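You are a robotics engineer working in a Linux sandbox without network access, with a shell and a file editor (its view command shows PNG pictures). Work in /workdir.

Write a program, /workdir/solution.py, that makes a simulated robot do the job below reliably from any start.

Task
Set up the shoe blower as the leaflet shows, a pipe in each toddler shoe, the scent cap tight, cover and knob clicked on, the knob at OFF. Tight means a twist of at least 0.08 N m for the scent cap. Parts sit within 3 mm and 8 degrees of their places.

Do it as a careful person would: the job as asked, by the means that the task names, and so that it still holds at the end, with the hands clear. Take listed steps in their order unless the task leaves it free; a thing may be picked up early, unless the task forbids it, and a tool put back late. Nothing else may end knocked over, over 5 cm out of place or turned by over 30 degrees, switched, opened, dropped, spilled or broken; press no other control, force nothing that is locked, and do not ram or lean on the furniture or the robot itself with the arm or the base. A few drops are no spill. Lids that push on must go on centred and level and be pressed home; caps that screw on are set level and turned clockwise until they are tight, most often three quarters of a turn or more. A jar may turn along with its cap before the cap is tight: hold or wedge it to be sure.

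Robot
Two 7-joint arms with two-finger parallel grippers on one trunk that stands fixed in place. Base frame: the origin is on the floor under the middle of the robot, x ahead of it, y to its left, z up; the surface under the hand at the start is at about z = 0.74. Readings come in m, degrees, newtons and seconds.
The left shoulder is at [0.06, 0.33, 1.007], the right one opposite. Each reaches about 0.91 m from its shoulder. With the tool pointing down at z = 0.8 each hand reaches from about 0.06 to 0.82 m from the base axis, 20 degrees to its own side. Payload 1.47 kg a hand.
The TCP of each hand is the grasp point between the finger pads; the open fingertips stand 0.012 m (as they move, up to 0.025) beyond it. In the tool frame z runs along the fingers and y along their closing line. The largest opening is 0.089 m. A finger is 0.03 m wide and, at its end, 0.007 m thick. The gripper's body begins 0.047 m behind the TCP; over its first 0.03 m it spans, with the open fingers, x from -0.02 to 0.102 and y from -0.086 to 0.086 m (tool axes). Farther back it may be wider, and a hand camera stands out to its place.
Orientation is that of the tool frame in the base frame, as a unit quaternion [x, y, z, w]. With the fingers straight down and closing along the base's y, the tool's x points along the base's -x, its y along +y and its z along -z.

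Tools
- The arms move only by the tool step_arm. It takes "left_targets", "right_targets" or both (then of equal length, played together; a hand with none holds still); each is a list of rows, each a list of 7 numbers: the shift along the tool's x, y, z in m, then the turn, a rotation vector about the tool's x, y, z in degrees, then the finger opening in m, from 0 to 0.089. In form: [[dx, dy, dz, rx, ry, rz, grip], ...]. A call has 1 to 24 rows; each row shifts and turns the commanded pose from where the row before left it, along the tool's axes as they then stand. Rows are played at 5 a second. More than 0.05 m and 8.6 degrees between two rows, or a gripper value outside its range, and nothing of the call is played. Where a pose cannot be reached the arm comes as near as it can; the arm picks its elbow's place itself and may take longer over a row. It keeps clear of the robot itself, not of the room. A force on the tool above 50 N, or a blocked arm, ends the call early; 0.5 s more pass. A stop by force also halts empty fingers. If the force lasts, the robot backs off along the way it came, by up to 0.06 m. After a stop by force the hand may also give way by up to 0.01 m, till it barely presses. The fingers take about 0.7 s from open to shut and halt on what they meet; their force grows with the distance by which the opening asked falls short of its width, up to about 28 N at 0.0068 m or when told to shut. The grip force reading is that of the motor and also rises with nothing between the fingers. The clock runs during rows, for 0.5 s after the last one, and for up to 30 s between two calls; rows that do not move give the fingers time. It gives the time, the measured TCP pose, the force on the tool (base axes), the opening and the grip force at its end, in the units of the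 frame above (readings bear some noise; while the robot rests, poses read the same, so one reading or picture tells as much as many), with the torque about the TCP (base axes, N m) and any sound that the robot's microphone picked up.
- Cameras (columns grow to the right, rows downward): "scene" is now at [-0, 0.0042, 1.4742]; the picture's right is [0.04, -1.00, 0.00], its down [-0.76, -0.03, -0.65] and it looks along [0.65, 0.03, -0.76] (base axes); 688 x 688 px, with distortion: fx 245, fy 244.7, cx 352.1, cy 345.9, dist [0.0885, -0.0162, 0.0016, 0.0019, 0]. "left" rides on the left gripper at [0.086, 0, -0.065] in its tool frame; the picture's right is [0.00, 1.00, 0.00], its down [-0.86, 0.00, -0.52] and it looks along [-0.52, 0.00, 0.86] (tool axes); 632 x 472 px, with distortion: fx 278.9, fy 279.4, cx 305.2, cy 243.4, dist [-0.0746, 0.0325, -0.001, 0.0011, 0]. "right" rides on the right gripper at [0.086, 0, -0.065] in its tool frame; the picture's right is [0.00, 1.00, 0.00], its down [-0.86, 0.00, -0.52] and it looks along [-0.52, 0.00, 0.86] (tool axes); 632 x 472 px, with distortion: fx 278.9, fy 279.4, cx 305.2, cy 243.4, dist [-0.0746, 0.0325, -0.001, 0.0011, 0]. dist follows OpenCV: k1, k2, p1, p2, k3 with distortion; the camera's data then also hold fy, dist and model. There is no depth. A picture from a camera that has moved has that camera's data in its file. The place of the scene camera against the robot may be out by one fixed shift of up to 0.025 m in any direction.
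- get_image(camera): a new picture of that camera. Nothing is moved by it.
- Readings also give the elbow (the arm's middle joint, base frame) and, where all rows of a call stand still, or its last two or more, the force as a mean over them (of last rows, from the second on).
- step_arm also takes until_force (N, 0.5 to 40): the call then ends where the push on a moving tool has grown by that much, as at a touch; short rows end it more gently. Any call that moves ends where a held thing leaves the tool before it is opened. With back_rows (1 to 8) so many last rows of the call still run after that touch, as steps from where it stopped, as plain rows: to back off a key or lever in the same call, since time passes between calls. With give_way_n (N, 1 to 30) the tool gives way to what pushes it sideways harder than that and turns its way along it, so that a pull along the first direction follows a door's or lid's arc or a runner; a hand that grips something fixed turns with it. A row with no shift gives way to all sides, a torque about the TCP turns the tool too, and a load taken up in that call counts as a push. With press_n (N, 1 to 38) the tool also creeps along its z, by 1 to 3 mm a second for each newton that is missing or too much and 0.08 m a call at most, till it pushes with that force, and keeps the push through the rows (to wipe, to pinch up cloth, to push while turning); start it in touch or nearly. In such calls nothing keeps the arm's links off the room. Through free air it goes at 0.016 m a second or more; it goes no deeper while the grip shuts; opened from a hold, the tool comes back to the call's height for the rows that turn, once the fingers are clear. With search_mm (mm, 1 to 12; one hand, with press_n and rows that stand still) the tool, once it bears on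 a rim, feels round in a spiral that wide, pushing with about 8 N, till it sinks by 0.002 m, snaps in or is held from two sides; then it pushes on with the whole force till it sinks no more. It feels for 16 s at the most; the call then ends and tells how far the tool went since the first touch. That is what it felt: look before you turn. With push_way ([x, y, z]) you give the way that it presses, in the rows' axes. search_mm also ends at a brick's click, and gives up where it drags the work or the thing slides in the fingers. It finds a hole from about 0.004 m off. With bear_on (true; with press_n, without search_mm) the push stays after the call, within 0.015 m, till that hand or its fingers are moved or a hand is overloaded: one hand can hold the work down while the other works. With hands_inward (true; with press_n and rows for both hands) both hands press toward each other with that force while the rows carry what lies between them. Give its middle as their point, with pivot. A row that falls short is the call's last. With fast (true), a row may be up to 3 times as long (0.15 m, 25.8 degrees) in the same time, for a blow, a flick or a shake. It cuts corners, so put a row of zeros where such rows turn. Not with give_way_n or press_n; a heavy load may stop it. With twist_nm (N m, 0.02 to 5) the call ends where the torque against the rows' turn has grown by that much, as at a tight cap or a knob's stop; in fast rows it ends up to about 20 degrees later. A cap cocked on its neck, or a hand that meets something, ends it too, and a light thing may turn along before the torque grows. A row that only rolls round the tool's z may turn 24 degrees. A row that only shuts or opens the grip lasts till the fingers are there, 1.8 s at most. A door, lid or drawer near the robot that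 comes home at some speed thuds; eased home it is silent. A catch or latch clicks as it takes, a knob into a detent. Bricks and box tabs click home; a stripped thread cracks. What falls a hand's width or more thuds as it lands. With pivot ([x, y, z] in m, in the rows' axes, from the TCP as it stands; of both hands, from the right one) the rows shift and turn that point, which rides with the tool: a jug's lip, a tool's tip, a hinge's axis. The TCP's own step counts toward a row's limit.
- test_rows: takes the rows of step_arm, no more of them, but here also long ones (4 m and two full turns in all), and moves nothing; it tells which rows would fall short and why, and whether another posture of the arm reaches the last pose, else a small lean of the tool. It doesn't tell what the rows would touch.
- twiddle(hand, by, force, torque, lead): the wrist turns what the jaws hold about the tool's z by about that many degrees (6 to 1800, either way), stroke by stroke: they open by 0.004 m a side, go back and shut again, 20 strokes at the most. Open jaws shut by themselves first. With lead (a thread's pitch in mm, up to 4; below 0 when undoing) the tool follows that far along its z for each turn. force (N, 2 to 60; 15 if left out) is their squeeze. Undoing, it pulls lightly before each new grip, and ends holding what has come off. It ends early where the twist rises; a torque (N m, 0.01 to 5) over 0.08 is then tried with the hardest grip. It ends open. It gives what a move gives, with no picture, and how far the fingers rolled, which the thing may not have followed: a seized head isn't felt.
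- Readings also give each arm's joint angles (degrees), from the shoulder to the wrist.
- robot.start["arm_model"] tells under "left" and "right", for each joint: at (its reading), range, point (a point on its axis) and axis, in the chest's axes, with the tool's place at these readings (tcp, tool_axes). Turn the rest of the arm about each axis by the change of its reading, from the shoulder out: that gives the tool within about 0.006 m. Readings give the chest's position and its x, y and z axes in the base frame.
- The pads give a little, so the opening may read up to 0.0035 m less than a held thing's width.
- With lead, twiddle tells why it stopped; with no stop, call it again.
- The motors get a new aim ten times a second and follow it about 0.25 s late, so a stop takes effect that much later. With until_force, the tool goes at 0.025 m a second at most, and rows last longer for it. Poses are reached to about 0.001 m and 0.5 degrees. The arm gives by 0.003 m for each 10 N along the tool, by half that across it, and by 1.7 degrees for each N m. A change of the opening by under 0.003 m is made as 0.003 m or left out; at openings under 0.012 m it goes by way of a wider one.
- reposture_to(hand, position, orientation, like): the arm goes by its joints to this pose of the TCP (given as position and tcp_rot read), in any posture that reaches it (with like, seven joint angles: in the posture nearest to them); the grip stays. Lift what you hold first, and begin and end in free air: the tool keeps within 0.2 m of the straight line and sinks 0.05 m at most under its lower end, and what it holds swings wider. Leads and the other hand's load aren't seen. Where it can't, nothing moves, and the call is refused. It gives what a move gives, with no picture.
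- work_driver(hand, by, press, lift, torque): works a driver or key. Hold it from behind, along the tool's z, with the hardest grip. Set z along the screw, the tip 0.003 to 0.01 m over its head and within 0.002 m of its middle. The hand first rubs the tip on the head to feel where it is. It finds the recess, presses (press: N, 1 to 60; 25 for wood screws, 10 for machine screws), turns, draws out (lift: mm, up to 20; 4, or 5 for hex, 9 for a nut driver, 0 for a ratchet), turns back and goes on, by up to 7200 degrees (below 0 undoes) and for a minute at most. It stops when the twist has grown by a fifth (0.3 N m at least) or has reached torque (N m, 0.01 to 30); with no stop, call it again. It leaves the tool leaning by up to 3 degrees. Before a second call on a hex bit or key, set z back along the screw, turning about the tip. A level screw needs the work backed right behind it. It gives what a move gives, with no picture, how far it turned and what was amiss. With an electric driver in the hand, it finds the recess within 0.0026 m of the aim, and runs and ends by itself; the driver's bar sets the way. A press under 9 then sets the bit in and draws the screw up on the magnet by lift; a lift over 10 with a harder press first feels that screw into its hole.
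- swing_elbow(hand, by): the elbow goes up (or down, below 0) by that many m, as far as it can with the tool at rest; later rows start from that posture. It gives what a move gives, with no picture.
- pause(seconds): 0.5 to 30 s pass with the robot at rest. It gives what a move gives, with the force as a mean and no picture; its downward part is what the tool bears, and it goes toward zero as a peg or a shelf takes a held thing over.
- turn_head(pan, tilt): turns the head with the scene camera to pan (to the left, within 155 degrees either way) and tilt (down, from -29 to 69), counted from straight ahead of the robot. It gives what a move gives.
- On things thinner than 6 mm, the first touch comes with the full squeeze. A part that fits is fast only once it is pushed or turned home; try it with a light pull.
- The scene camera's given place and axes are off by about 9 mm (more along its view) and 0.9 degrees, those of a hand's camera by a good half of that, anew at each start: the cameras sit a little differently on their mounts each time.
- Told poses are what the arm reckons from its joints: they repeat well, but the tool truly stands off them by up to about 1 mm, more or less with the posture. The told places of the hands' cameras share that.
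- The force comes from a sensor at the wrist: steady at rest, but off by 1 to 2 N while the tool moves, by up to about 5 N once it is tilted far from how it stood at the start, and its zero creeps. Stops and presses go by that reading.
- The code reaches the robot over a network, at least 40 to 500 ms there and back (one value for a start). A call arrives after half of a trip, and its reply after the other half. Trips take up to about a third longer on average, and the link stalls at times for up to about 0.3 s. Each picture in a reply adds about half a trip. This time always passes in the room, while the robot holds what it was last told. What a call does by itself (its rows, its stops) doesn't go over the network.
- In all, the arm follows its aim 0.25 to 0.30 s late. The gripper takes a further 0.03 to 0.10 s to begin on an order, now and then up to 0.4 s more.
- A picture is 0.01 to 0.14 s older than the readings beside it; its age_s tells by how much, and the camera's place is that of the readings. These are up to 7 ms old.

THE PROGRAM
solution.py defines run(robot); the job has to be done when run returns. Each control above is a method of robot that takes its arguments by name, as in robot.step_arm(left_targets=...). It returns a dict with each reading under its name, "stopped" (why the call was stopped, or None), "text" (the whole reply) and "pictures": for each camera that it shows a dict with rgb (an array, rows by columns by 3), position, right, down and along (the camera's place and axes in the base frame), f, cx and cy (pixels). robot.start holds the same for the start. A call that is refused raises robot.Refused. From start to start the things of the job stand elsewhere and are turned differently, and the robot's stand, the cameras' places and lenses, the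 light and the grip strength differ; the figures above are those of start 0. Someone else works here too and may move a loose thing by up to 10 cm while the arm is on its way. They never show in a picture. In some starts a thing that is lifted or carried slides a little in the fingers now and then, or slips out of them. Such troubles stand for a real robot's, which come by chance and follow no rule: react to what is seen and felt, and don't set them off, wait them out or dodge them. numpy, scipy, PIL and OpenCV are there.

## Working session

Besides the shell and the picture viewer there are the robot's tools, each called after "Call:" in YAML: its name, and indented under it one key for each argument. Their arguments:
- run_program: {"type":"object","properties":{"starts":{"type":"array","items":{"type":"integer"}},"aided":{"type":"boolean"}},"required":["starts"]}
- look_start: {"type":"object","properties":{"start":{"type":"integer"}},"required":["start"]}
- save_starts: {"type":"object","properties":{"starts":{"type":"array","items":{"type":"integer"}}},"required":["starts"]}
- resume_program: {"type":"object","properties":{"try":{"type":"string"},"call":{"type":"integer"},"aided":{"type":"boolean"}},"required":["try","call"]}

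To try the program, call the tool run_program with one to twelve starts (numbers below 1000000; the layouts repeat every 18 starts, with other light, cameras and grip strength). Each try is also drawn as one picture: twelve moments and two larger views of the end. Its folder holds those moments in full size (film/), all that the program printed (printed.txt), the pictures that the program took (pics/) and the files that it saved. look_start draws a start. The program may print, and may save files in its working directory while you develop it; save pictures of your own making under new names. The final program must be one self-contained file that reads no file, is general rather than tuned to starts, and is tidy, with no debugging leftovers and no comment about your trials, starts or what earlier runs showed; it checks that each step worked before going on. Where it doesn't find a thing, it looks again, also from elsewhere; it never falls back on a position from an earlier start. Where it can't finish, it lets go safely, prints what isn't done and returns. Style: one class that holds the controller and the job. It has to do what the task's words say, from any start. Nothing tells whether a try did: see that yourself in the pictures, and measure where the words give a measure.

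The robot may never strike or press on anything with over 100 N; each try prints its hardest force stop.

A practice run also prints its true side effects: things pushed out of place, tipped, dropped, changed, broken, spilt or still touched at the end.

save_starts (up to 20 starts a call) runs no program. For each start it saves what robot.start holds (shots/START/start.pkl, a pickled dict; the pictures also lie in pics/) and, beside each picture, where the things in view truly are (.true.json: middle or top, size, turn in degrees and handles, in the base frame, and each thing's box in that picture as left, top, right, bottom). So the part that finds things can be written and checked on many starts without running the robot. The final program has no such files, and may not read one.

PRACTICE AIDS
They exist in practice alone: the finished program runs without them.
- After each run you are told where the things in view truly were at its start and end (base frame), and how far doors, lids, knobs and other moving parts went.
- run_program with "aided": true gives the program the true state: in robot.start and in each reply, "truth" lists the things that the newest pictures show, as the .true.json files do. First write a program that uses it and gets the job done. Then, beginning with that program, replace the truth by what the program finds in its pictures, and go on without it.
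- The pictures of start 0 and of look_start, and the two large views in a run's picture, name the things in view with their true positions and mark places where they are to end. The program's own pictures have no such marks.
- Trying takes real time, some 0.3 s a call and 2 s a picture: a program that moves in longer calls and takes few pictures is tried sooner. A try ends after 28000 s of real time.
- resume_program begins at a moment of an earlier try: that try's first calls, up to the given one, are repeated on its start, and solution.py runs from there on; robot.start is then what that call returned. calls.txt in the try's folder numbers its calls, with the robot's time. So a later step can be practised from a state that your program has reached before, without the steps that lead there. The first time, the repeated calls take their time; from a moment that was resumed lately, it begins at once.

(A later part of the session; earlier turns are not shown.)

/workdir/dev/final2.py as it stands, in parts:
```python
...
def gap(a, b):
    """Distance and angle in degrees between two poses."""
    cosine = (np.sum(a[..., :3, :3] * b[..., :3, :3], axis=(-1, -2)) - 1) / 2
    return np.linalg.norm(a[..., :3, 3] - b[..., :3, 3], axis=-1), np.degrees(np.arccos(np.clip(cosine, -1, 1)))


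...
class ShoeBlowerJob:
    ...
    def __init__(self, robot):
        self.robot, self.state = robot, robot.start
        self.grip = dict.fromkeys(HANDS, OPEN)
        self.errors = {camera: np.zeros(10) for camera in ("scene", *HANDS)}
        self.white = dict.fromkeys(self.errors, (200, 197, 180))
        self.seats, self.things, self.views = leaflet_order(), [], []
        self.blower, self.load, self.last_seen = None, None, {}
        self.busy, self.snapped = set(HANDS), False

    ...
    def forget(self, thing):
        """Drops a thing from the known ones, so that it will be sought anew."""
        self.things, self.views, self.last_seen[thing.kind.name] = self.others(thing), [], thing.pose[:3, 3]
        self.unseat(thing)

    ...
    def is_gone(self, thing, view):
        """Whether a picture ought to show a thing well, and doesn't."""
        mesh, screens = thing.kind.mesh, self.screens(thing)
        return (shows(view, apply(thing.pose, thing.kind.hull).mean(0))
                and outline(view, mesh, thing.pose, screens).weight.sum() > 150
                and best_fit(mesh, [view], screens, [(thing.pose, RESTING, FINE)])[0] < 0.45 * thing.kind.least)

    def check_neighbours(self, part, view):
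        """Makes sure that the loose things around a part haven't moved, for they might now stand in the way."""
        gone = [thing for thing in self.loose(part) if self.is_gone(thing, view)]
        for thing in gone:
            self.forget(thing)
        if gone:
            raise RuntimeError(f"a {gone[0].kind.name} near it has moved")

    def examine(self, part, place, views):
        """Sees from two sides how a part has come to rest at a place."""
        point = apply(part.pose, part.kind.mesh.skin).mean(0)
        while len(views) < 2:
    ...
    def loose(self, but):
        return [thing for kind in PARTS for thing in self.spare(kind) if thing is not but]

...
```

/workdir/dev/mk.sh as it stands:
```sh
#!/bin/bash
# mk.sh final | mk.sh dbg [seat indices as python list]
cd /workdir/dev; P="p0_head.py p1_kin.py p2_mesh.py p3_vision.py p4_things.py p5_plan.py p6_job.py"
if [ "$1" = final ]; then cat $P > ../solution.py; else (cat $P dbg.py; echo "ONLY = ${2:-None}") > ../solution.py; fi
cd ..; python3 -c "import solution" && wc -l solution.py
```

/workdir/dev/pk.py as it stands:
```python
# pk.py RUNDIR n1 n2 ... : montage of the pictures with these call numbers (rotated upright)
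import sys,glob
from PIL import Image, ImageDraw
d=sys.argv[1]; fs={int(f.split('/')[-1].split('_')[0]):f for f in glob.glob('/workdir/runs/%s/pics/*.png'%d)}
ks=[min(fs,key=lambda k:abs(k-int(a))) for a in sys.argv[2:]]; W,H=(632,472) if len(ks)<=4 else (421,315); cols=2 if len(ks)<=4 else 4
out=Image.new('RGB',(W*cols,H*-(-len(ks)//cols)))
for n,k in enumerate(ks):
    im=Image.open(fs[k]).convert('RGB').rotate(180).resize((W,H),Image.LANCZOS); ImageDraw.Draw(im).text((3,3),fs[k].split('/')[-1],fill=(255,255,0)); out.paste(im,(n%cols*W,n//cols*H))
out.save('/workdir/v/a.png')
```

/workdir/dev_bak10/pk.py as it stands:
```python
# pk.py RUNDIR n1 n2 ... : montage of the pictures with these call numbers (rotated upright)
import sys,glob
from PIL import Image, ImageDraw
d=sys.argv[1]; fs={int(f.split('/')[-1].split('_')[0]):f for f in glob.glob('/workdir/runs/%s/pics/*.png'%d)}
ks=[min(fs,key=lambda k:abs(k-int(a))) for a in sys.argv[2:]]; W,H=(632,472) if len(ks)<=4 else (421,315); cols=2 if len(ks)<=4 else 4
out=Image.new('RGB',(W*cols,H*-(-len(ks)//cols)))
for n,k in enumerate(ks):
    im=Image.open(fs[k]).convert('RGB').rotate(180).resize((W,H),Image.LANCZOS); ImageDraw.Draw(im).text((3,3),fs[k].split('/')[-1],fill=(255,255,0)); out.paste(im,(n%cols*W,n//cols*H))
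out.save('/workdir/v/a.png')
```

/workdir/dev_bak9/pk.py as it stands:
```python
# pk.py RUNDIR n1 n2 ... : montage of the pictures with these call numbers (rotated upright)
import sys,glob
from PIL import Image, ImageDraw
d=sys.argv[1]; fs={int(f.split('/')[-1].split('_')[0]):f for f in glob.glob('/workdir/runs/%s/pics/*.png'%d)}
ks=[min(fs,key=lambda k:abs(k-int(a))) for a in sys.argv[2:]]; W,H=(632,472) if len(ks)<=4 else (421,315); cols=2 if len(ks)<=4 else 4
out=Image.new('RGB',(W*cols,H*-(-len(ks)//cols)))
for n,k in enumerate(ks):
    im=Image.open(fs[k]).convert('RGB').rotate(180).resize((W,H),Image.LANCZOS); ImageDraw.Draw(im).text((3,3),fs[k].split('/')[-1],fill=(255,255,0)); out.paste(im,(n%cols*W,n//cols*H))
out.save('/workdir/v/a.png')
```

View /workdir/v/a.png

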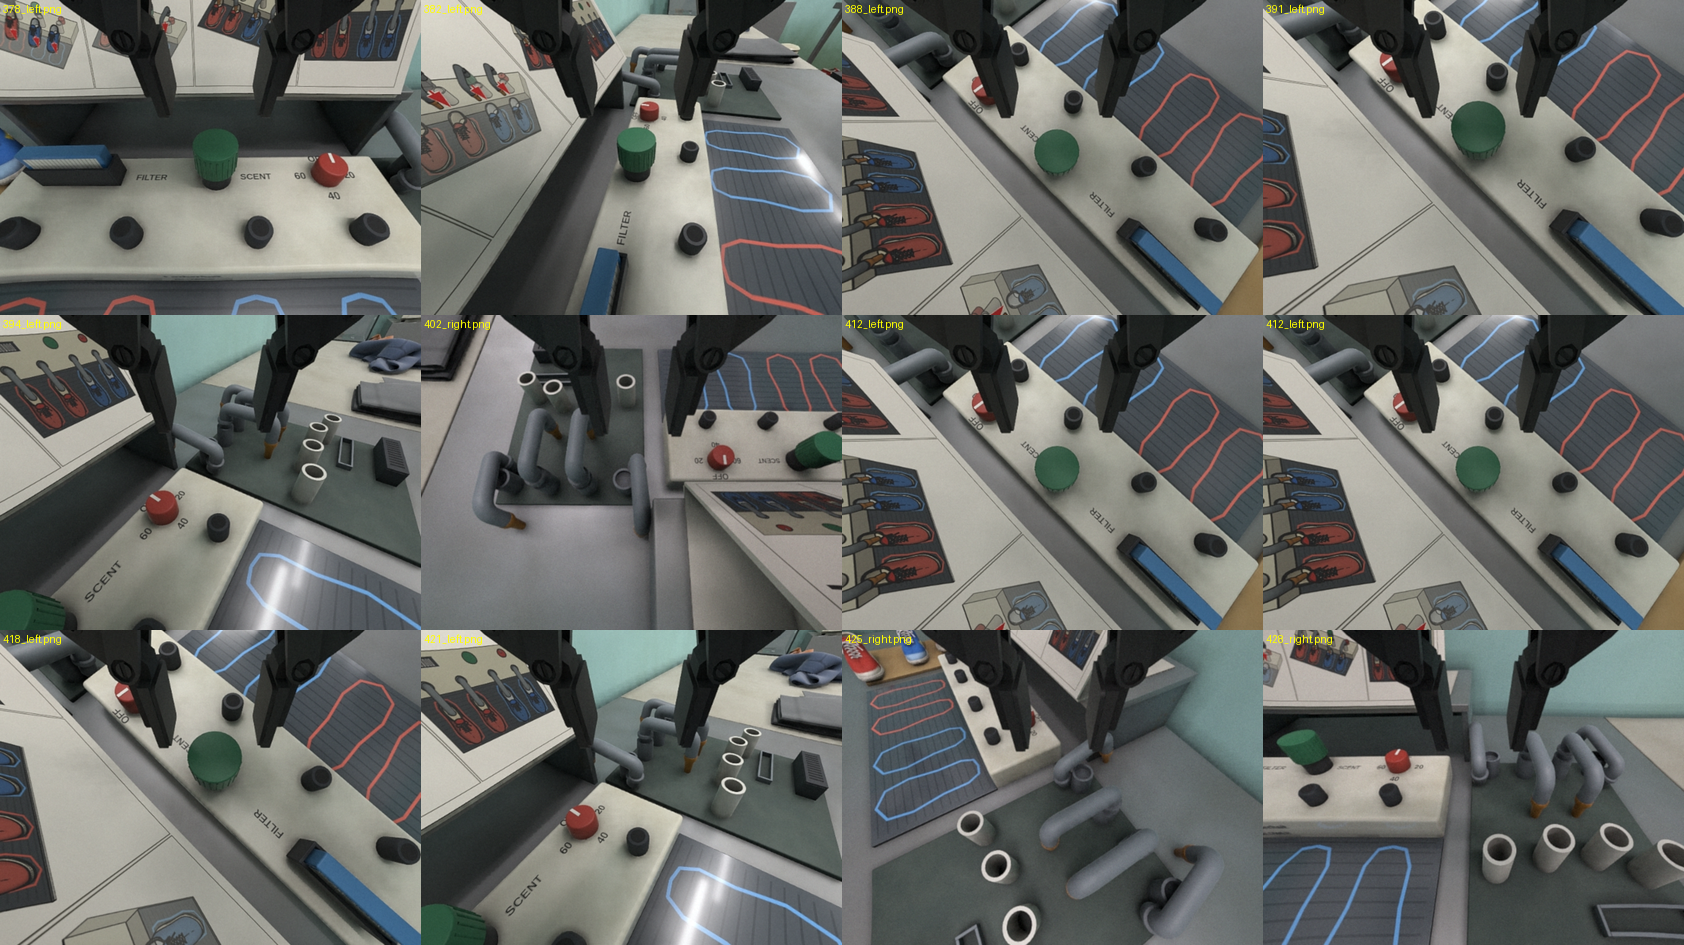

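```bash
cd /workdir && python3 - <<'E'
p='dev/p6_job.py'; s=open(p).read()
old='''        """Makes sure that the loose things around a part haven't moved, for they might now stand in the way."""
        gone = [thing for thing in self.loose(part) if self.is_gone(thing, view)]
        for thing in gone:
            self.forget(thing)
'''
new='''        """Makes sure that the loose things around a part haven't moved, for they might now stand in the way.

        A thing that was missed and then found in the same place is merely hard to see, and isn't doubted again.
        """
        gone = [thing for thing in self.loose(part) if gap(thing.pose, part.pose)[0] < 0.2
                and all(gap(thing.pose, pose)[0] > 0.01 for pose in self.missed) and self.is_gone(thing, view)]
        for thing in gone:
            self.missed.append(thing.pose)
            self.forget(thing)
'''
assert old in s; s=s.replace(old,new)
old='''        self.blower, self.load, self.last_seen = None, None, {}
'''
new='''        self.blower, self.load, self.last_seen, self.missed = None, None, {}, []
'''
assert old in s; s=s.replace(old,new)
open(p,'w').write(s)
E
dev/mk.sh final && cp solution.py dev/final3.py && diff dev/final2.py dev/final3.py; awk 'length>125' solution.py | wc -l; sed -n 1,20p solution.py
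```

```text
1967 solution.py
1171c1171
<         self.blower, self.load, self.last_seen = None, None, {}
---
>         self.blower, self.load, self.last_seen, self.missed = None, None, {}, []
1505,1506c1505,1510
<         """Makes sure that the loose things around a part haven't moved, for they might now stand in the way."""
<         gone = [thing for thing in self.loose(part) if self.is_gone(thing, view)]
---
>         """Makes sure that the loose things around a part haven't moved, for they might now stand in the way.
> 
>         A thing that was missed and then found in the same place is merely hard to see, and isn't doubted again.
>         """
>         gone = [thing for thing in self.loose(part) if gap(thing.pose, part.pose)[0] < 0.2
>                 and all(gap(thing.pose, pose)[0] > 0.01 for pose in self.missed) and self.is_gone(thing, view)]
1507a1512
>             self.missed.append(thing.pose)
0
"""Sets up the shoe blower from its leaflet with two arms and their hand cameras."""
import re
from contextlib import suppress
from itertools import islice, product
from types import SimpleNamespace as Record

import cv2
import numpy as np
from scipy.ndimage import gaussian_filter, maximum_filter
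from scipy.spatial import cKDTree
from scipy.spatial.transform import Rotation

MM = 0.001
HANDS = ("left", "right")
UP = np.array([0.0, 0.0, 1.0])
OPEN = 0.089


# ---------------------------------------------------------------- poses (4 x 4 matrices)
```

```bash
cd /workdir && for s in 110 112 134; do d=$(ls -d runs/*_start$s | tail -1); echo $d; cat $d/printed.txt; done; grep -n "search_mm" runs/031_start134/calls.txt | cut -c1-200 | tail -20; sed -n 200,204p runs/031_start134/calls.txt | cut -c1-250
```

```text
runs/023_start110
cover: it isn't where it was
pipe: it doesn't go in
The shoe blower is set up.
runs/023_start112
cartridge: it isn't where it was
pipe: it doesn't go in
pipe: it isn't where it was
The shoe blower is set up.
runs/031_start134
pipe: it doesn't go in
pipe: it isn't where it was
The shoe blower is set up.
200 343.1 s get_image
201 344.6 s step_arm
202 345.6 s step_arm
203 347.6 s step_arm
204 348.9 s step_arm
```

```bash
cd /workdir && python3 - <<'E'
import re
L=[l.split() for l in open('runs/031_start134/calls.txt') if l[0].isdigit()]
prev=0
for l in L:
    t=float(l[1])
    if t-prev>9 and t>1000: print(l, round(t-prev,1))
    prev=t
E
ls runs/031_start134/pics/*.png | sed 's/.*\///' | sort -n | awk -F_ '$1>850' | tr '\n' ' '
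```

```text
['940', '1470.4', 's', 'reposture_to'] 9.3
['1225', '1921.3', 's', 'step_arm'] 13.7
854_left.png 858_left.png 866_left.png 870_left.png 877_left.png 883_left.png 889_left.png 903_left.png 907_left.png 915_left.png 920_left.png 928_left.png 932_left.png 937_left.png 949_left.png 954_left.png 962_left.png 966_left.png 972_left.png 978_left.png 986_left.png 990_left.png 996_left.png 1000_left.png 1009_left.png 1014_left.png 1019_left.png 1031_left.png 1035_left.png 1047_left.png 1050_left.png 1059_right.png 1063_right.png 1069_right.png 1084_right.png 1090_right.png 1114_left.png 1117_left.png 1121_left.png 1127_left.png 1130_left.png 1134_left.png 1138_left.png 1141_left.png 1144_left.png 1147_left.png 1153_right.png 1157_right.png 1164_right.png 1176_right.png 1181_right.png 1197_right.png 1201_left.png 1208_right.png 1214_right.png 1220_right.png 1231_right.png 1234_right.png 1250_right.png 1254_right.png 1258_right.png 1263_right.png 1269_right.png 1279_right.png 1285_right.png 1301_right.png 1304_right.png 1309_left.png 1317_left.png 1323_left.png 1329_left.png 1336_left.png 1343_left.png 
```

```bash
cd /workdir && python3 dev/pk.py 031_start134 1084 1090 1114 1117 1121 1127 1130 1134 1141 1147 1153 1164; sed -n 1045,1075p runs/031_start134/calls.txt | paste - - - -
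```

```text
1045 1631.1 s step_arm	1046 1632.5 s step_arm	1047 1634.2 s step_arm	1048 1637.0 s reposture_to
1049 1640.3 s reposture_to	1050 1641.7 s pause	1051 1642.1 s get_image	1052 1647.2 s reposture_to
1053 1648.6 s pause	1054 1648.9 s get_image	1055 1655.1 s reposture_to	1056 1656.3 s step_arm
1057 1657.7 s pause	1058 1658.0 s get_image	1059 1661.6 s reposture_to	1060 1662.7 s step_arm
1061 1663.8 s step_arm	1062 1664.8 s step_arm	1063 1666.2 s pause	1064 1666.5 s get_image
1065 1669.7 s reposture_to	1066 1671.0 s pause	1067 1671.4 s get_image	1068 1677.3 s reposture_to
1069 1678.6 s pause	1070 1679.0 s get_image	1071 1685.2 s reposture_to	1072 1686.3 s step_arm
1073 1687.6 s pause	1074 1688.0 s get_image	1075 1691.0 s reposture_to	
```

View /workdir/v/a.png

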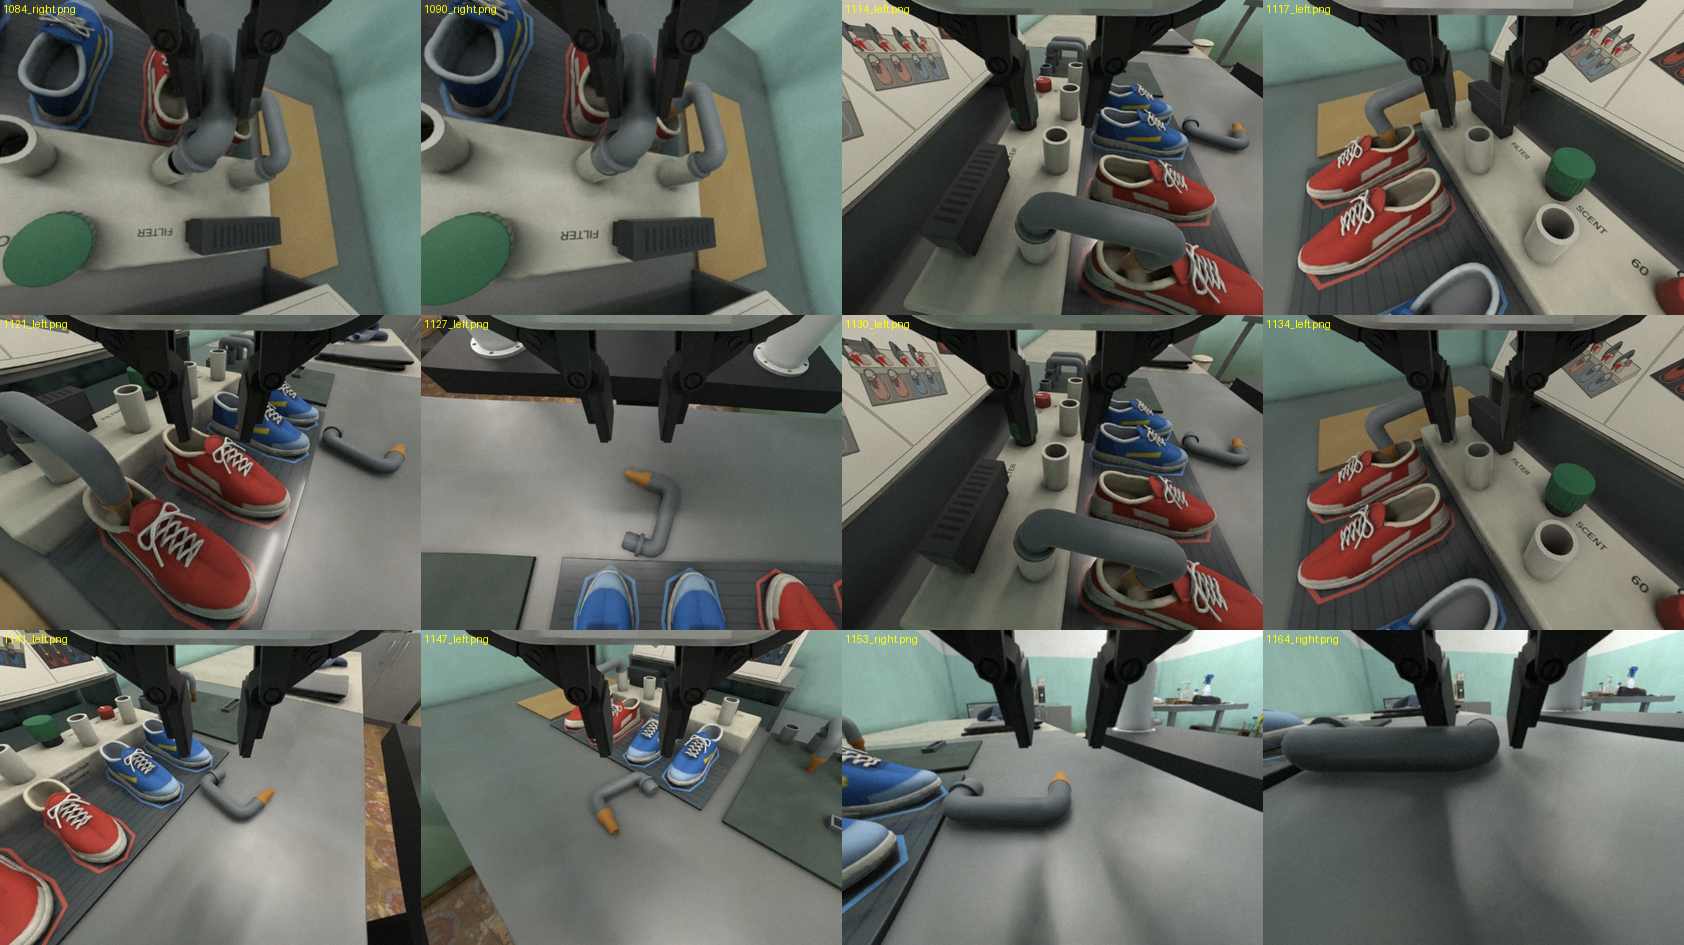

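Call:
run_program:
  starts: [138,139,140,141,142,143]

```text
start 138: the program ran to its end; ended at 1738 s after 1105 calls; force stops 0; side effects: none; picture: runs/032_start138/film.png
truly, at the start (base frame, m): riser tube middle [0.597, -0.186, 0.773], turned -167.0 degrees; air pipe middle [0.709, -0.204, 0.789], turned -89.0 degrees; riser tube middle [0.603, -0.263, 0.773], turned -90.0 degrees; air pipe middle [0.768, -0.242, 0.769], turned -73.0 degrees; riser tube middle [0.57, -0.323, 0.773], turned -158.0 degrees; air pipe middle [0.709, -0.321, 0.789], turned -90.0 degrees; riser tube middle [0.603, -0.379, 0.773], turned -90.0 degrees; air pipe middle [0.709, -0.379, 0.789], turned -90.0 degrees; air filter middle [0.518, -0.373, 0.77], turned -90.0 degrees; scent cartridge middle [0.54, -0.205, 0.769], turned -90.0 degrees; red toddler shoe middle [0.462, 0.42, 0.778], turned -144.0 degrees; red toddler shoe middle [0.673, 0.498, 0.778], turned 95.0 degrees; blue toddler shoe middle [0.589, 0.417, 0.778], turned -91.0 degrees; blue toddler shoe middle [0.821, 0.455, 0.777], turned 169.0 degrees; filter cover middle [0.48, -0.342, 0.762], turned -90.0 degrees; scent cap middle [0.457, -0.214, 0.763], turned -143.0 degrees
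truly, at the end (base frame, m): riser tube middle [0.661, 0.218, 0.811], turned -138.0 degrees; air pipe middle [0.619, 0.013, 0.825], turned -90.0 degrees; riser tube middle [0.661, 0.123, 0.811], turned -165.0 degrees; air pipe middle [0.619, -0.081, 0.824], turned -92.0 degrees; riser tube middle [0.661, 0.013, 0.811], turned 166.0 degrees; air pipe middle [0.619, 0.124, 0.825], turned -91.0 degrees; riser tube middle [0.661, -0.082, 0.811], turned -60.0 degrees; air pipe middle [0.619, 0.219, 0.825], turned -91.0 degrees; red toddler shoe middle [0.54, 0.218, 0.776], turned -180.0 degrees; red toddler shoe middle [0.539, 0.123, 0.776], turned -180.0 degrees; blue toddler shoe middle [0.539, -0.082, 0.776], turned -180.0 degrees; blue toddler shoe middle [0.54, 0.012, 0.776], turned 179.0 degrees; filter cover middle [0.724, 0.193, 0.819], turned -90.0 degrees; scent cap middle [0.724, 0.048, 0.816], turned -176.0 degrees; timer knob middle [0.724, -0.072, 0.796], turned -89.0 degrees; draining board middle [0.635, 0.415, 0.744], turned -88.0 degrees
red shoe: it slipped out of the fingers
The shoe blower is set up.

start 139: the program ran to its end; ended at 1733 s after 1158 calls; force stops 0; side effects: none; picture: runs/032_start139/film.png
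truly, at the start (base frame, m): riser tube middle [0.603, -0.155, 0.773], turned -90.0 degrees; air pipe middle [0.742, -0.116, 0.77], turned -59.0 degrees; riser tube middle [0.603, -0.213, 0.773], turned -90.0 degrees; air pipe middle [0.709, -0.213, 0.789], turned -90.0 degrees; riser tube middle [0.603, -0.271, 0.773], turned -90.0 degrees; air pipe middle [0.709, -0.271, 0.789], turned -90.0 degrees; riser tube middle [0.603, -0.329, 0.773], turned -90.0 degrees; air pipe middle [0.668, -0.354, 0.757], turned 68.0 degrees; air filter middle [0.543, -0.292, 0.77], turned -90.0 degrees; scent cartridge middle [0.517, -0.156, 0.769], turned -167.0 degrees; red toddler shoe middle [0.447, 0.455, 0.778], turned -106.0 degrees; red toddler shoe middle [0.665, 0.47, 0.778], turned -93.0 degrees; blue toddler shoe middle [0.576, 0.48, 0.778], turned -94.0 degrees; blue toddler shoe middle [0.8, 0.484, 0.778], turned 8.0 degrees; filter cover middle [0.36, -0.284, 0.754], turned -19.0 degrees; scent cap middle [0.451, -0.18, 0.763], turned 64.0 degrees
truly, at the end (base frame, m): riser tube middle [0.661, 0.268, 0.811], turned -133.0 degrees; air pipe middle [0.618, 0.064, 0.824], turned -90.0 degrees; riser tube middle [0.66, 0.173, 0.811], turned -97.0 degrees; air pipe middle [0.618, 0.173, 0.825], turned -90.0 degrees; riser tube middle [0.661, -0.032, 0.811], turned -167.0 degrees; air pipe middle [0.619, 0.269, 0.825], turned -91.0 degrees; riser tube middle [0.66, 0.064, 0.811], turned -114.0 degrees; air pipe middle [0.619, -0.032, 0.825], turned -90.0 degrees; red toddler shoe middle [0.539, 0.268, 0.776], turned 180.0 degrees; red toddler shoe middle [0.539, 0.173, 0.776], turned -180.0 degrees; blue toddler shoe middle [0.539, -0.033, 0.776], turned -180.0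 degrees; blue toddler shoe middle [0.539, 0.063, 0.776], turned -180.0 degrees; filter cover middle [0.724, 0.243, 0.819], turned -90.0 degrees; scent cap middle [0.724, 0.098, 0.816], turned 12.0 degrees; timer knob middle [0.724, -0.022, 0.796], turned -90.0 degrees; folded grey shorts middle [0.374, -0.678, 0.764], turned -89.0 degrees
pipe: it doesn't go in
The shoe blower is set up.

start 140: the program ran to its end; ended at 2157 s after 1450 calls; force stops 0; side effects: none; picture: runs/032_start140/film.png
truly, at the start (base frame, m): riser tube middle [0.603, -0.205, 0.773], turned -90.0 degrees; air pipe middle [0.709, -0.205, 0.789], turned -90.0 degrees; riser tube middle [0.603, -0.263, 0.773], turned -90.0 degrees; air pipe middle [0.709, -0.263, 0.789], turned -90.0 degrees; riser tube middle [0.603, -0.321, 0.773], turned -90.0 degrees; air pipe middle [0.709, -0.321, 0.789], turned -90.0 degrees; riser tube middle [0.603, -0.379, 0.773], turned -90.0 degrees; air pipe middle [0.776, -0.405, 0.753], turned 77.0 degrees; air filter middle [0.543, -0.342, 0.77], turned -90.0 degrees; scent cartridge middle [0.514, -0.153, 0.756], turned 128.0 degrees; red toddler shoe middle [0.458, 0.414, 0.778], turned 10.0 degrees; red toddler shoe middle [0.675, 0.402, 0.778], turned -92.0 degrees; blue toddler shoe middle [0.585, 0.41, 0.778], turned -93.0 degrees; blue toddler shoe middle [0.798, 0.422, 0.778], turned -3.0 degrees; filter cover middle [0.352, -0.35, 0.754], turned -140.0 degrees; scent cap middle [0.455, -0.204, 0.763], turned 82.0 degrees
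truly, at the end (base frame, m): riser tube middle [0.66, 0.218, 0.811], turned -127.0 degrees; air pipe middle [0.619, 0.013, 0.825], turned -90.0 degrees; riser tube middle [0.661, 0.013, 0.811], turned -69.0 degrees; air pipe middle [0.618, 0.123, 0.824], turned -89.0 degrees; riser tube middle [0.66, -0.082, 0.811], turned 60.0 degrees; air pipe middle [0.618, 0.218, 0.824], turned -90.0 degrees; riser tube middle [0.66, 0.123, 0.811], turned -156.0 degrees; air pipe middle [0.618, -0.081, 0.824], turned -91.0 degrees; red toddler shoe middle [0.539, 0.219, 0.776], turned -180.0 degrees; red toddler shoe middle [0.538, 0.123, 0.776], turned 180.0 degrees; blue toddler shoe middle [0.538, -0.082, 0.776], turned 180.0 degrees; blue toddler shoe middle [0.539, 0.013, 0.776], turned -180.0 degrees; filter cover middle [0.724, 0.193, 0.819], turned -90.0 degrees; scent cap middle [0.724, 0.048, 0.816], turned 40.0 degrees; timer knob middle [0.724, -0.072, 0.796], turned -89.0 degrees; draining board middle [0.63, 0.406, 0.744], turned -90.0 degrees
pipe: it doesn't go in
The shoe blower is set up.

start 141: the program ran to its end; ended at 4378 s after 2989 calls; force stops 0; side effects: none; picture: runs/032_start141/film.png
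truly, at the start (base frame, m): riser tube middle [0.603, -0.205, 0.773], turned -90.0 degrees; air pipe middle [0.709, -0.205, 0.789], turned -90.0 degrees; riser tube middle [0.603, -0.263, 0.773], turned -90.0 degrees; air pipe middle [0.709, -0.263, 0.789], turned -90.0 degrees; riser tube middle [0.603, -0.321, 0.773], turned -90.0 degrees; air pipe middle [0.709, -0.321, 0.789], turned -90.0 degrees; riser tube middle [0.509, -0.384, 0.773], turned 76.0 degrees; air pipe middle [0.747, -0.453, 0.754], turned 37.0 degrees; air filter middle [0.563, -0.362, 0.77], turned -90.0 degrees; scent cartridge middle [0.54, -0.205, 0.769], turned -90.0 degrees; red toddler shoe middle [0.495, 0.402, 0.778], turned -86.0 degrees; red toddler shoe middle [0.675, 0.402, 0.778], turned -92.0 degrees; blue toddler shoe middle [0.585, 0.41, 0.778], turned -93.0 degrees; blue toddler shoe middle [0.799, 0.475, 0.778], turned -145.0 degrees; filter cover middle [0.44, -0.321, 0.761], turned 115.0 degrees; scent cap middle [0.483, -0.222, 0.763], turned -156.0 degrees
truly, at the end (base frame, m): riser tube middle [0.661, 0.218, 0.811], turned -124.0 degrees; air pipe middle [0.622, 0.013, 0.837], turned -88.0 degrees; riser tube middle [0.662, 0.013, 0.81], turned -70.0 degrees; air pipe middle [0.619, 0.123, 0.824], turned -90.0 degrees; riser tube middle [0.662, -0.081, 0.81], turned 148.0 degrees; air pipe middle [0.619, 0.217, 0.824], turned -88.0 degrees; riser tube middle [0.661, 0.123, 0.811], turned 29.0 degrees; air pipe middle [0.629, -0.051, 0.802], turned 85.0 degrees; red toddler shoe middle [0.539, 0.219, 0.776], turned 180.0 degrees; red toddler shoe middle [0.539, 0.123, 0.776], turned -180.0 degrees; blue toddler shoe middle [0.539, -0.082, 0.776], turned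 180.0 degrees; blue toddler shoe middle [0.539, 0.014, 0.776], turned 180.0 degrees; filter cover middle [0.724, 0.193, 0.819], turned 90.0 degrees; scent cap middle [0.724, 0.048, 0.816], turned 133.0 degrees; timer knob middle [0.724, -0.072, 0.796], turned -89.0 degrees; draining board middle [0.63, 0.406, 0.744], turned -90.0 degrees
pipe: it isn't where it was
pipe: it has moved
riser: it isn't where it was
pipe: it doesn't go in
pipe: it isn't where it was
pipe: it isn't where it was
riser: it isn't where it was
riser: it isn't where it was
riser: it has moved
riser: it has moved
riser: it isn't where it was
pipe: it isn't where it was
Stopped: the pipe didn't get to its place
Not done: pipe, pipe

start 142: the program ran to its end; ended at 1887 s after 1113 calls; force stops 0; side effects: none; picture: runs/032_start142/film.png
truly, at the start (base frame, m): riser tube middle [0.603, -0.205, 0.773], turned -90.0 degrees; air pipe middle [0.709, -0.205, 0.789], turned -90.0 degrees; riser tube middle [0.603, -0.263, 0.773], turned -90.0 degrees; air pipe middle [0.709, -0.263, 0.789], turned -90.0 degrees; riser tube middle [0.595, -0.326, 0.773], turned -30.0 degrees; air pipe middle [0.709, -0.321, 0.789], turned -90.0 degrees; riser tube middle [0.603, -0.379, 0.773], turned -90.0 degrees; air pipe middle [0.709, -0.379, 0.789], turned -90.0 degrees; air filter middle [0.543, -0.342, 0.77], turned -90.0 degrees; scent cartridge middle [0.539, -0.186, 0.769], turned -67.0 degrees; red toddler shoe middle [0.502, 0.409, 0.778], turned -85.0 degrees; red toddler shoe middle [0.682, 0.412, 0.778], turned -91.0 degrees; blue toddler shoe middle [0.592, 0.419, 0.778], turned -92.0 degrees; blue toddler shoe middle [0.798, 0.417, 0.778], turned 77.0 degrees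; filter cover middle [0.48, -0.342, 0.762], turned -90.0 degrees; scent cap middle [0.473, -0.211, 0.763], turned -73.0 degrees
truly, at the end (base frame, m): riser tube middle [0.661, 0.218, 0.811], turned -126.0 degrees; air pipe middle [0.619, -0.081, 0.824], turned -91.0 degrees; riser tube middle [0.661, 0.123, 0.811], turned -91.0 degrees; air pipe middle [0.619, 0.013, 0.825], turned -89.0 degrees; riser tube middle [0.661, 0.013, 0.811], turned -41.0 degrees; air pipe middle [0.619, 0.122, 0.824], turned -89.0 degrees; riser tube middle [0.661, -0.082, 0.811], turned -59.0 degrees; air pipe middle [0.619, 0.218, 0.824], turned -90.0 degrees; red toddler shoe middle [0.539, 0.218, 0.776], turned -180.0 degrees; red toddler shoe middle [0.538, 0.123, 0.776], turned -179.0 degrees; blue toddler shoe middle [0.539, -0.082, 0.776], turned 180.0 degrees; blue toddler shoe middle [0.539, 0.014, 0.776], turned 179.0 degrees; filter cover middle [0.724, 0.193, 0.819], turned -90.0 degrees; scent cap middle [0.724, 0.048, 0.816], turned -115.0 degrees; timer knob middle [0.724, -0.072, 0.796], turned -89.0 degrees; draining board middle [0.637, 0.415, 0.744], turned -89.0 degrees
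filter: it slipped out of the fingers
The shoe blower is set up.

start 143: the program ran to its end; ended at 1623 s after 1077 calls; force stops 0; side effects: none; picture: runs/032_start143/film.png
truly, at the start (base frame, m): riser tube middle [0.603, -0.205, 0.773], turned -90.0 degrees; air pipe middle [0.709, -0.205, 0.789], turned -90.0 degrees; riser tube middle [0.603, -0.263, 0.773], turned -90.0 degrees; air pipe middle [0.709, -0.263, 0.789], turned -90.0 degrees; riser tube middle [0.603, -0.321, 0.773], turned -90.0 degrees; air pipe middle [0.709, -0.321, 0.789], turned -90.0 degrees; riser tube middle [0.603, -0.379, 0.773], turned -90.0 degrees; air pipe middle [0.709, -0.379, 0.789], turned -90.0 degrees; air filter middle [0.543, -0.342, 0.77], turned -90.0 degrees; scent cartridge middle [0.514, -0.184, 0.769], turned 40.0 degrees; red toddler shoe middle [0.45, 0.401, 0.778], turned -114.0 degrees; red toddler shoe middle [0.672, 0.408, 0.778], turned -94.0 degrees; blue toddler shoe middle [0.582, 0.42, 0.778], turned -95.0 degrees; blue toddler shoe middle [0.813, 0.473, 0.778], turned 132.0 degrees; filter cover middle [0.273, -0.302, 0.754], turned -102.0 degrees; scent cap middle [0.442, -0.251, 0.761], turned 82.0 degrees
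truly, at the end (base frame, m): riser tube middle [0.661, 0.218, 0.811], turned -128.0 degrees; air pipe middle [0.619, -0.083, 0.824], turned -89.0 degrees; riser tube middle [0.661, -0.082, 0.811], turned -156.0 degrees; air pipe middle [0.619, 0.013, 0.824], turned -89.0 degrees; riser tube middle [0.661, 0.123, 0.811], turned -81.0 degrees; air pipe middle [0.619, 0.123, 0.825], turned -89.0 degrees; riser tube middle [0.661, 0.013, 0.811], turned -61.0 degrees; air pipe middle [0.619, 0.218, 0.825], turned -89.0 degrees; red toddler shoe middle [0.539, 0.123, 0.776], turned -180.0 degrees; red toddler shoe middle [0.54, 0.219, 0.776], turned 180.0 degrees; blue toddler shoe middle [0.539, -0.082, 0.776], turned -180.0 degrees; blue toddler shoe middle [0.541, 0.013, 0.776], turned 179.0 degrees; filter cover middle [0.724, 0.193, 0.819], turned -90.0 degrees; scent cap middle [0.724, 0.048, 0.816], turned -17.0 degrees; timer knob middle [0.724, -0.072, 0.796], turned -90.0 degrees; draining board middle [0.627, 0.414, 0.744], turned -92.0 degrees
The shoe blower is set up.
```

```bash
cd /workdir; ls runs/032_start141/pics/*.png | sed 's/.*\///' | sort -n | awk -F_ '$1>740' | sed 's/_left.png/L/; s/_right.png/R/' | tr '\n' ' '
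```

```text
747L 753L 758L 766L 771L 775L 779L 786L 802L 806L 814L 820L 826L 831L 838L 850L 854L 861L 865L 875L 880L 883L 895L 901L 908L 912L 921R 925R 928R 932R 938R 942R 947R 952R 956R 973R 979R 993R 997L 1002R 1007R 1013R 1027R 1032R 1043R 1047L 1054R 1058R 1061R 1073R 1077R 1091R 1094R 1098R 1104R 1110R 1127R 1132R 1142R 1148R 1153R 1158R 1164R 1176R 1180R 1196R 1199R 1202R 1205R 1210R 1215R 1218R 1221R 1224R 1227R 1230R 1233R 1237L 1240L 1244R 1248R 1253R 1260R 1275R 1279R 1293R 1300R 1306R 1311R 1316R 1327R 1331R 1343R 1346R 1352R 1356R 1361R 1371R 1374R 1388R 1391R 1397R 1402R 1410R 1419R 1423R 1437R 1440R 1443R 1449R 1455R 1467R 1473R 1487R 1490R 1494R 1497R 1500R 1509R 1514R 1525R 1528R 1532R 1537R 1543R 1554R 1559R 1575R 1578R 1583R 1588R 1594R 1604R 1608R 1623R 1626R 1633R 1637R 1640R 1650R 1655R 1666R 1669R 1673R 1678R 1685R 1695R 1701R 1716R 1719R 1725R 1729R 1735R 1745R 1751R 1765R 1768R 1771R 1775R 1780R 1791R 1796R 1810R 1813R 1816R 1822R 1828R 1840R 1844R 1856R 1859R 1862R 1868R 1872R 1883R 1888R 1903R 1906R 1911R 1917R 1921R 1933R 1938R 1950R 1953R 1956R 1959R 1963R 1974R 1978R 1995R 1998R 2006L 2011L 2018L 2029L 2034L 2049L 2052L 2071L 2074L 2081R 2085R 2092R 2102R 2105R 2121R 2124R 2127R 2132R 2138R 2147R 2152R 2166R 2169R 2174L 2179L 2182L 2186L 2190L 2193L 2196L 2199L 2202L 2206R 2213R 2216R 2220L 2223L 2226L 2229L 2233L 2236L 2239L 2243L 2246L 2251L 2256L 2267L 2271L 2289L 2292L 2295L 2299L 2304L 2308L 2325L 2328L 2332L 2338L 2343L 2350L 2360L 2365L 2372L 2377L 2384R 2387R 2390R 2394R 2397R 2400R 2408L 2411L 2417L 2429L 2432L 2444L 2449R 2455R 2461R 2467R 2479R 2483R 2497R 2500R 2508L 2514L 2520L 2534L 2540L 2558L 2562R 2565R 2568R 2572R 2576R 2579R 2582R 2585R 2588R 2591R 2594R 2598L 2601L 2604L 2608R 2611R 2614R 2619L 2623R 2626R 2629R 2632R 2635R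 2638R 2641R 2645L 2649R 2652R 2655R 2658R 2661R 2664R 2667R 2670R 2673R 2676R 2679R 2682R 2686L 2690L 2693L 2697R 2700R 2703R 2707L 2710L 2714R 2717R 2720R 2723R 2729R 2733R 2736R 2739R 2742R 2745R 2748R 2751R 2755L 2758L 2761L 2765R 2768R 2771R 2774R 2779R 2799R 2804R 2807R 2810R 2813R 2817R 2820R 2823R 2827L 2830L 2833L 2837R 2840R 2843R 2851L 2854L 2858R 2861R 2868L 2872R 2875R 2878R 2881R 2884R 2888R 2891R 2894R 2897R 2901L 2904L 2907L 2911R 2916R 2920R 2923R 2926R 2929R 2932R 2935R 2938R 2941R 2945R 2948R 2951R 2954R 2957R 2961L 2964L 2967L 2970L 2973L 2976L 2980R 2987R 2992R 2995R 2999R 3002R 3005R 3008R 3011R 3014R 3017R 3022R 3027R 3033R 3045R 3050R 3065R 3068R 
```

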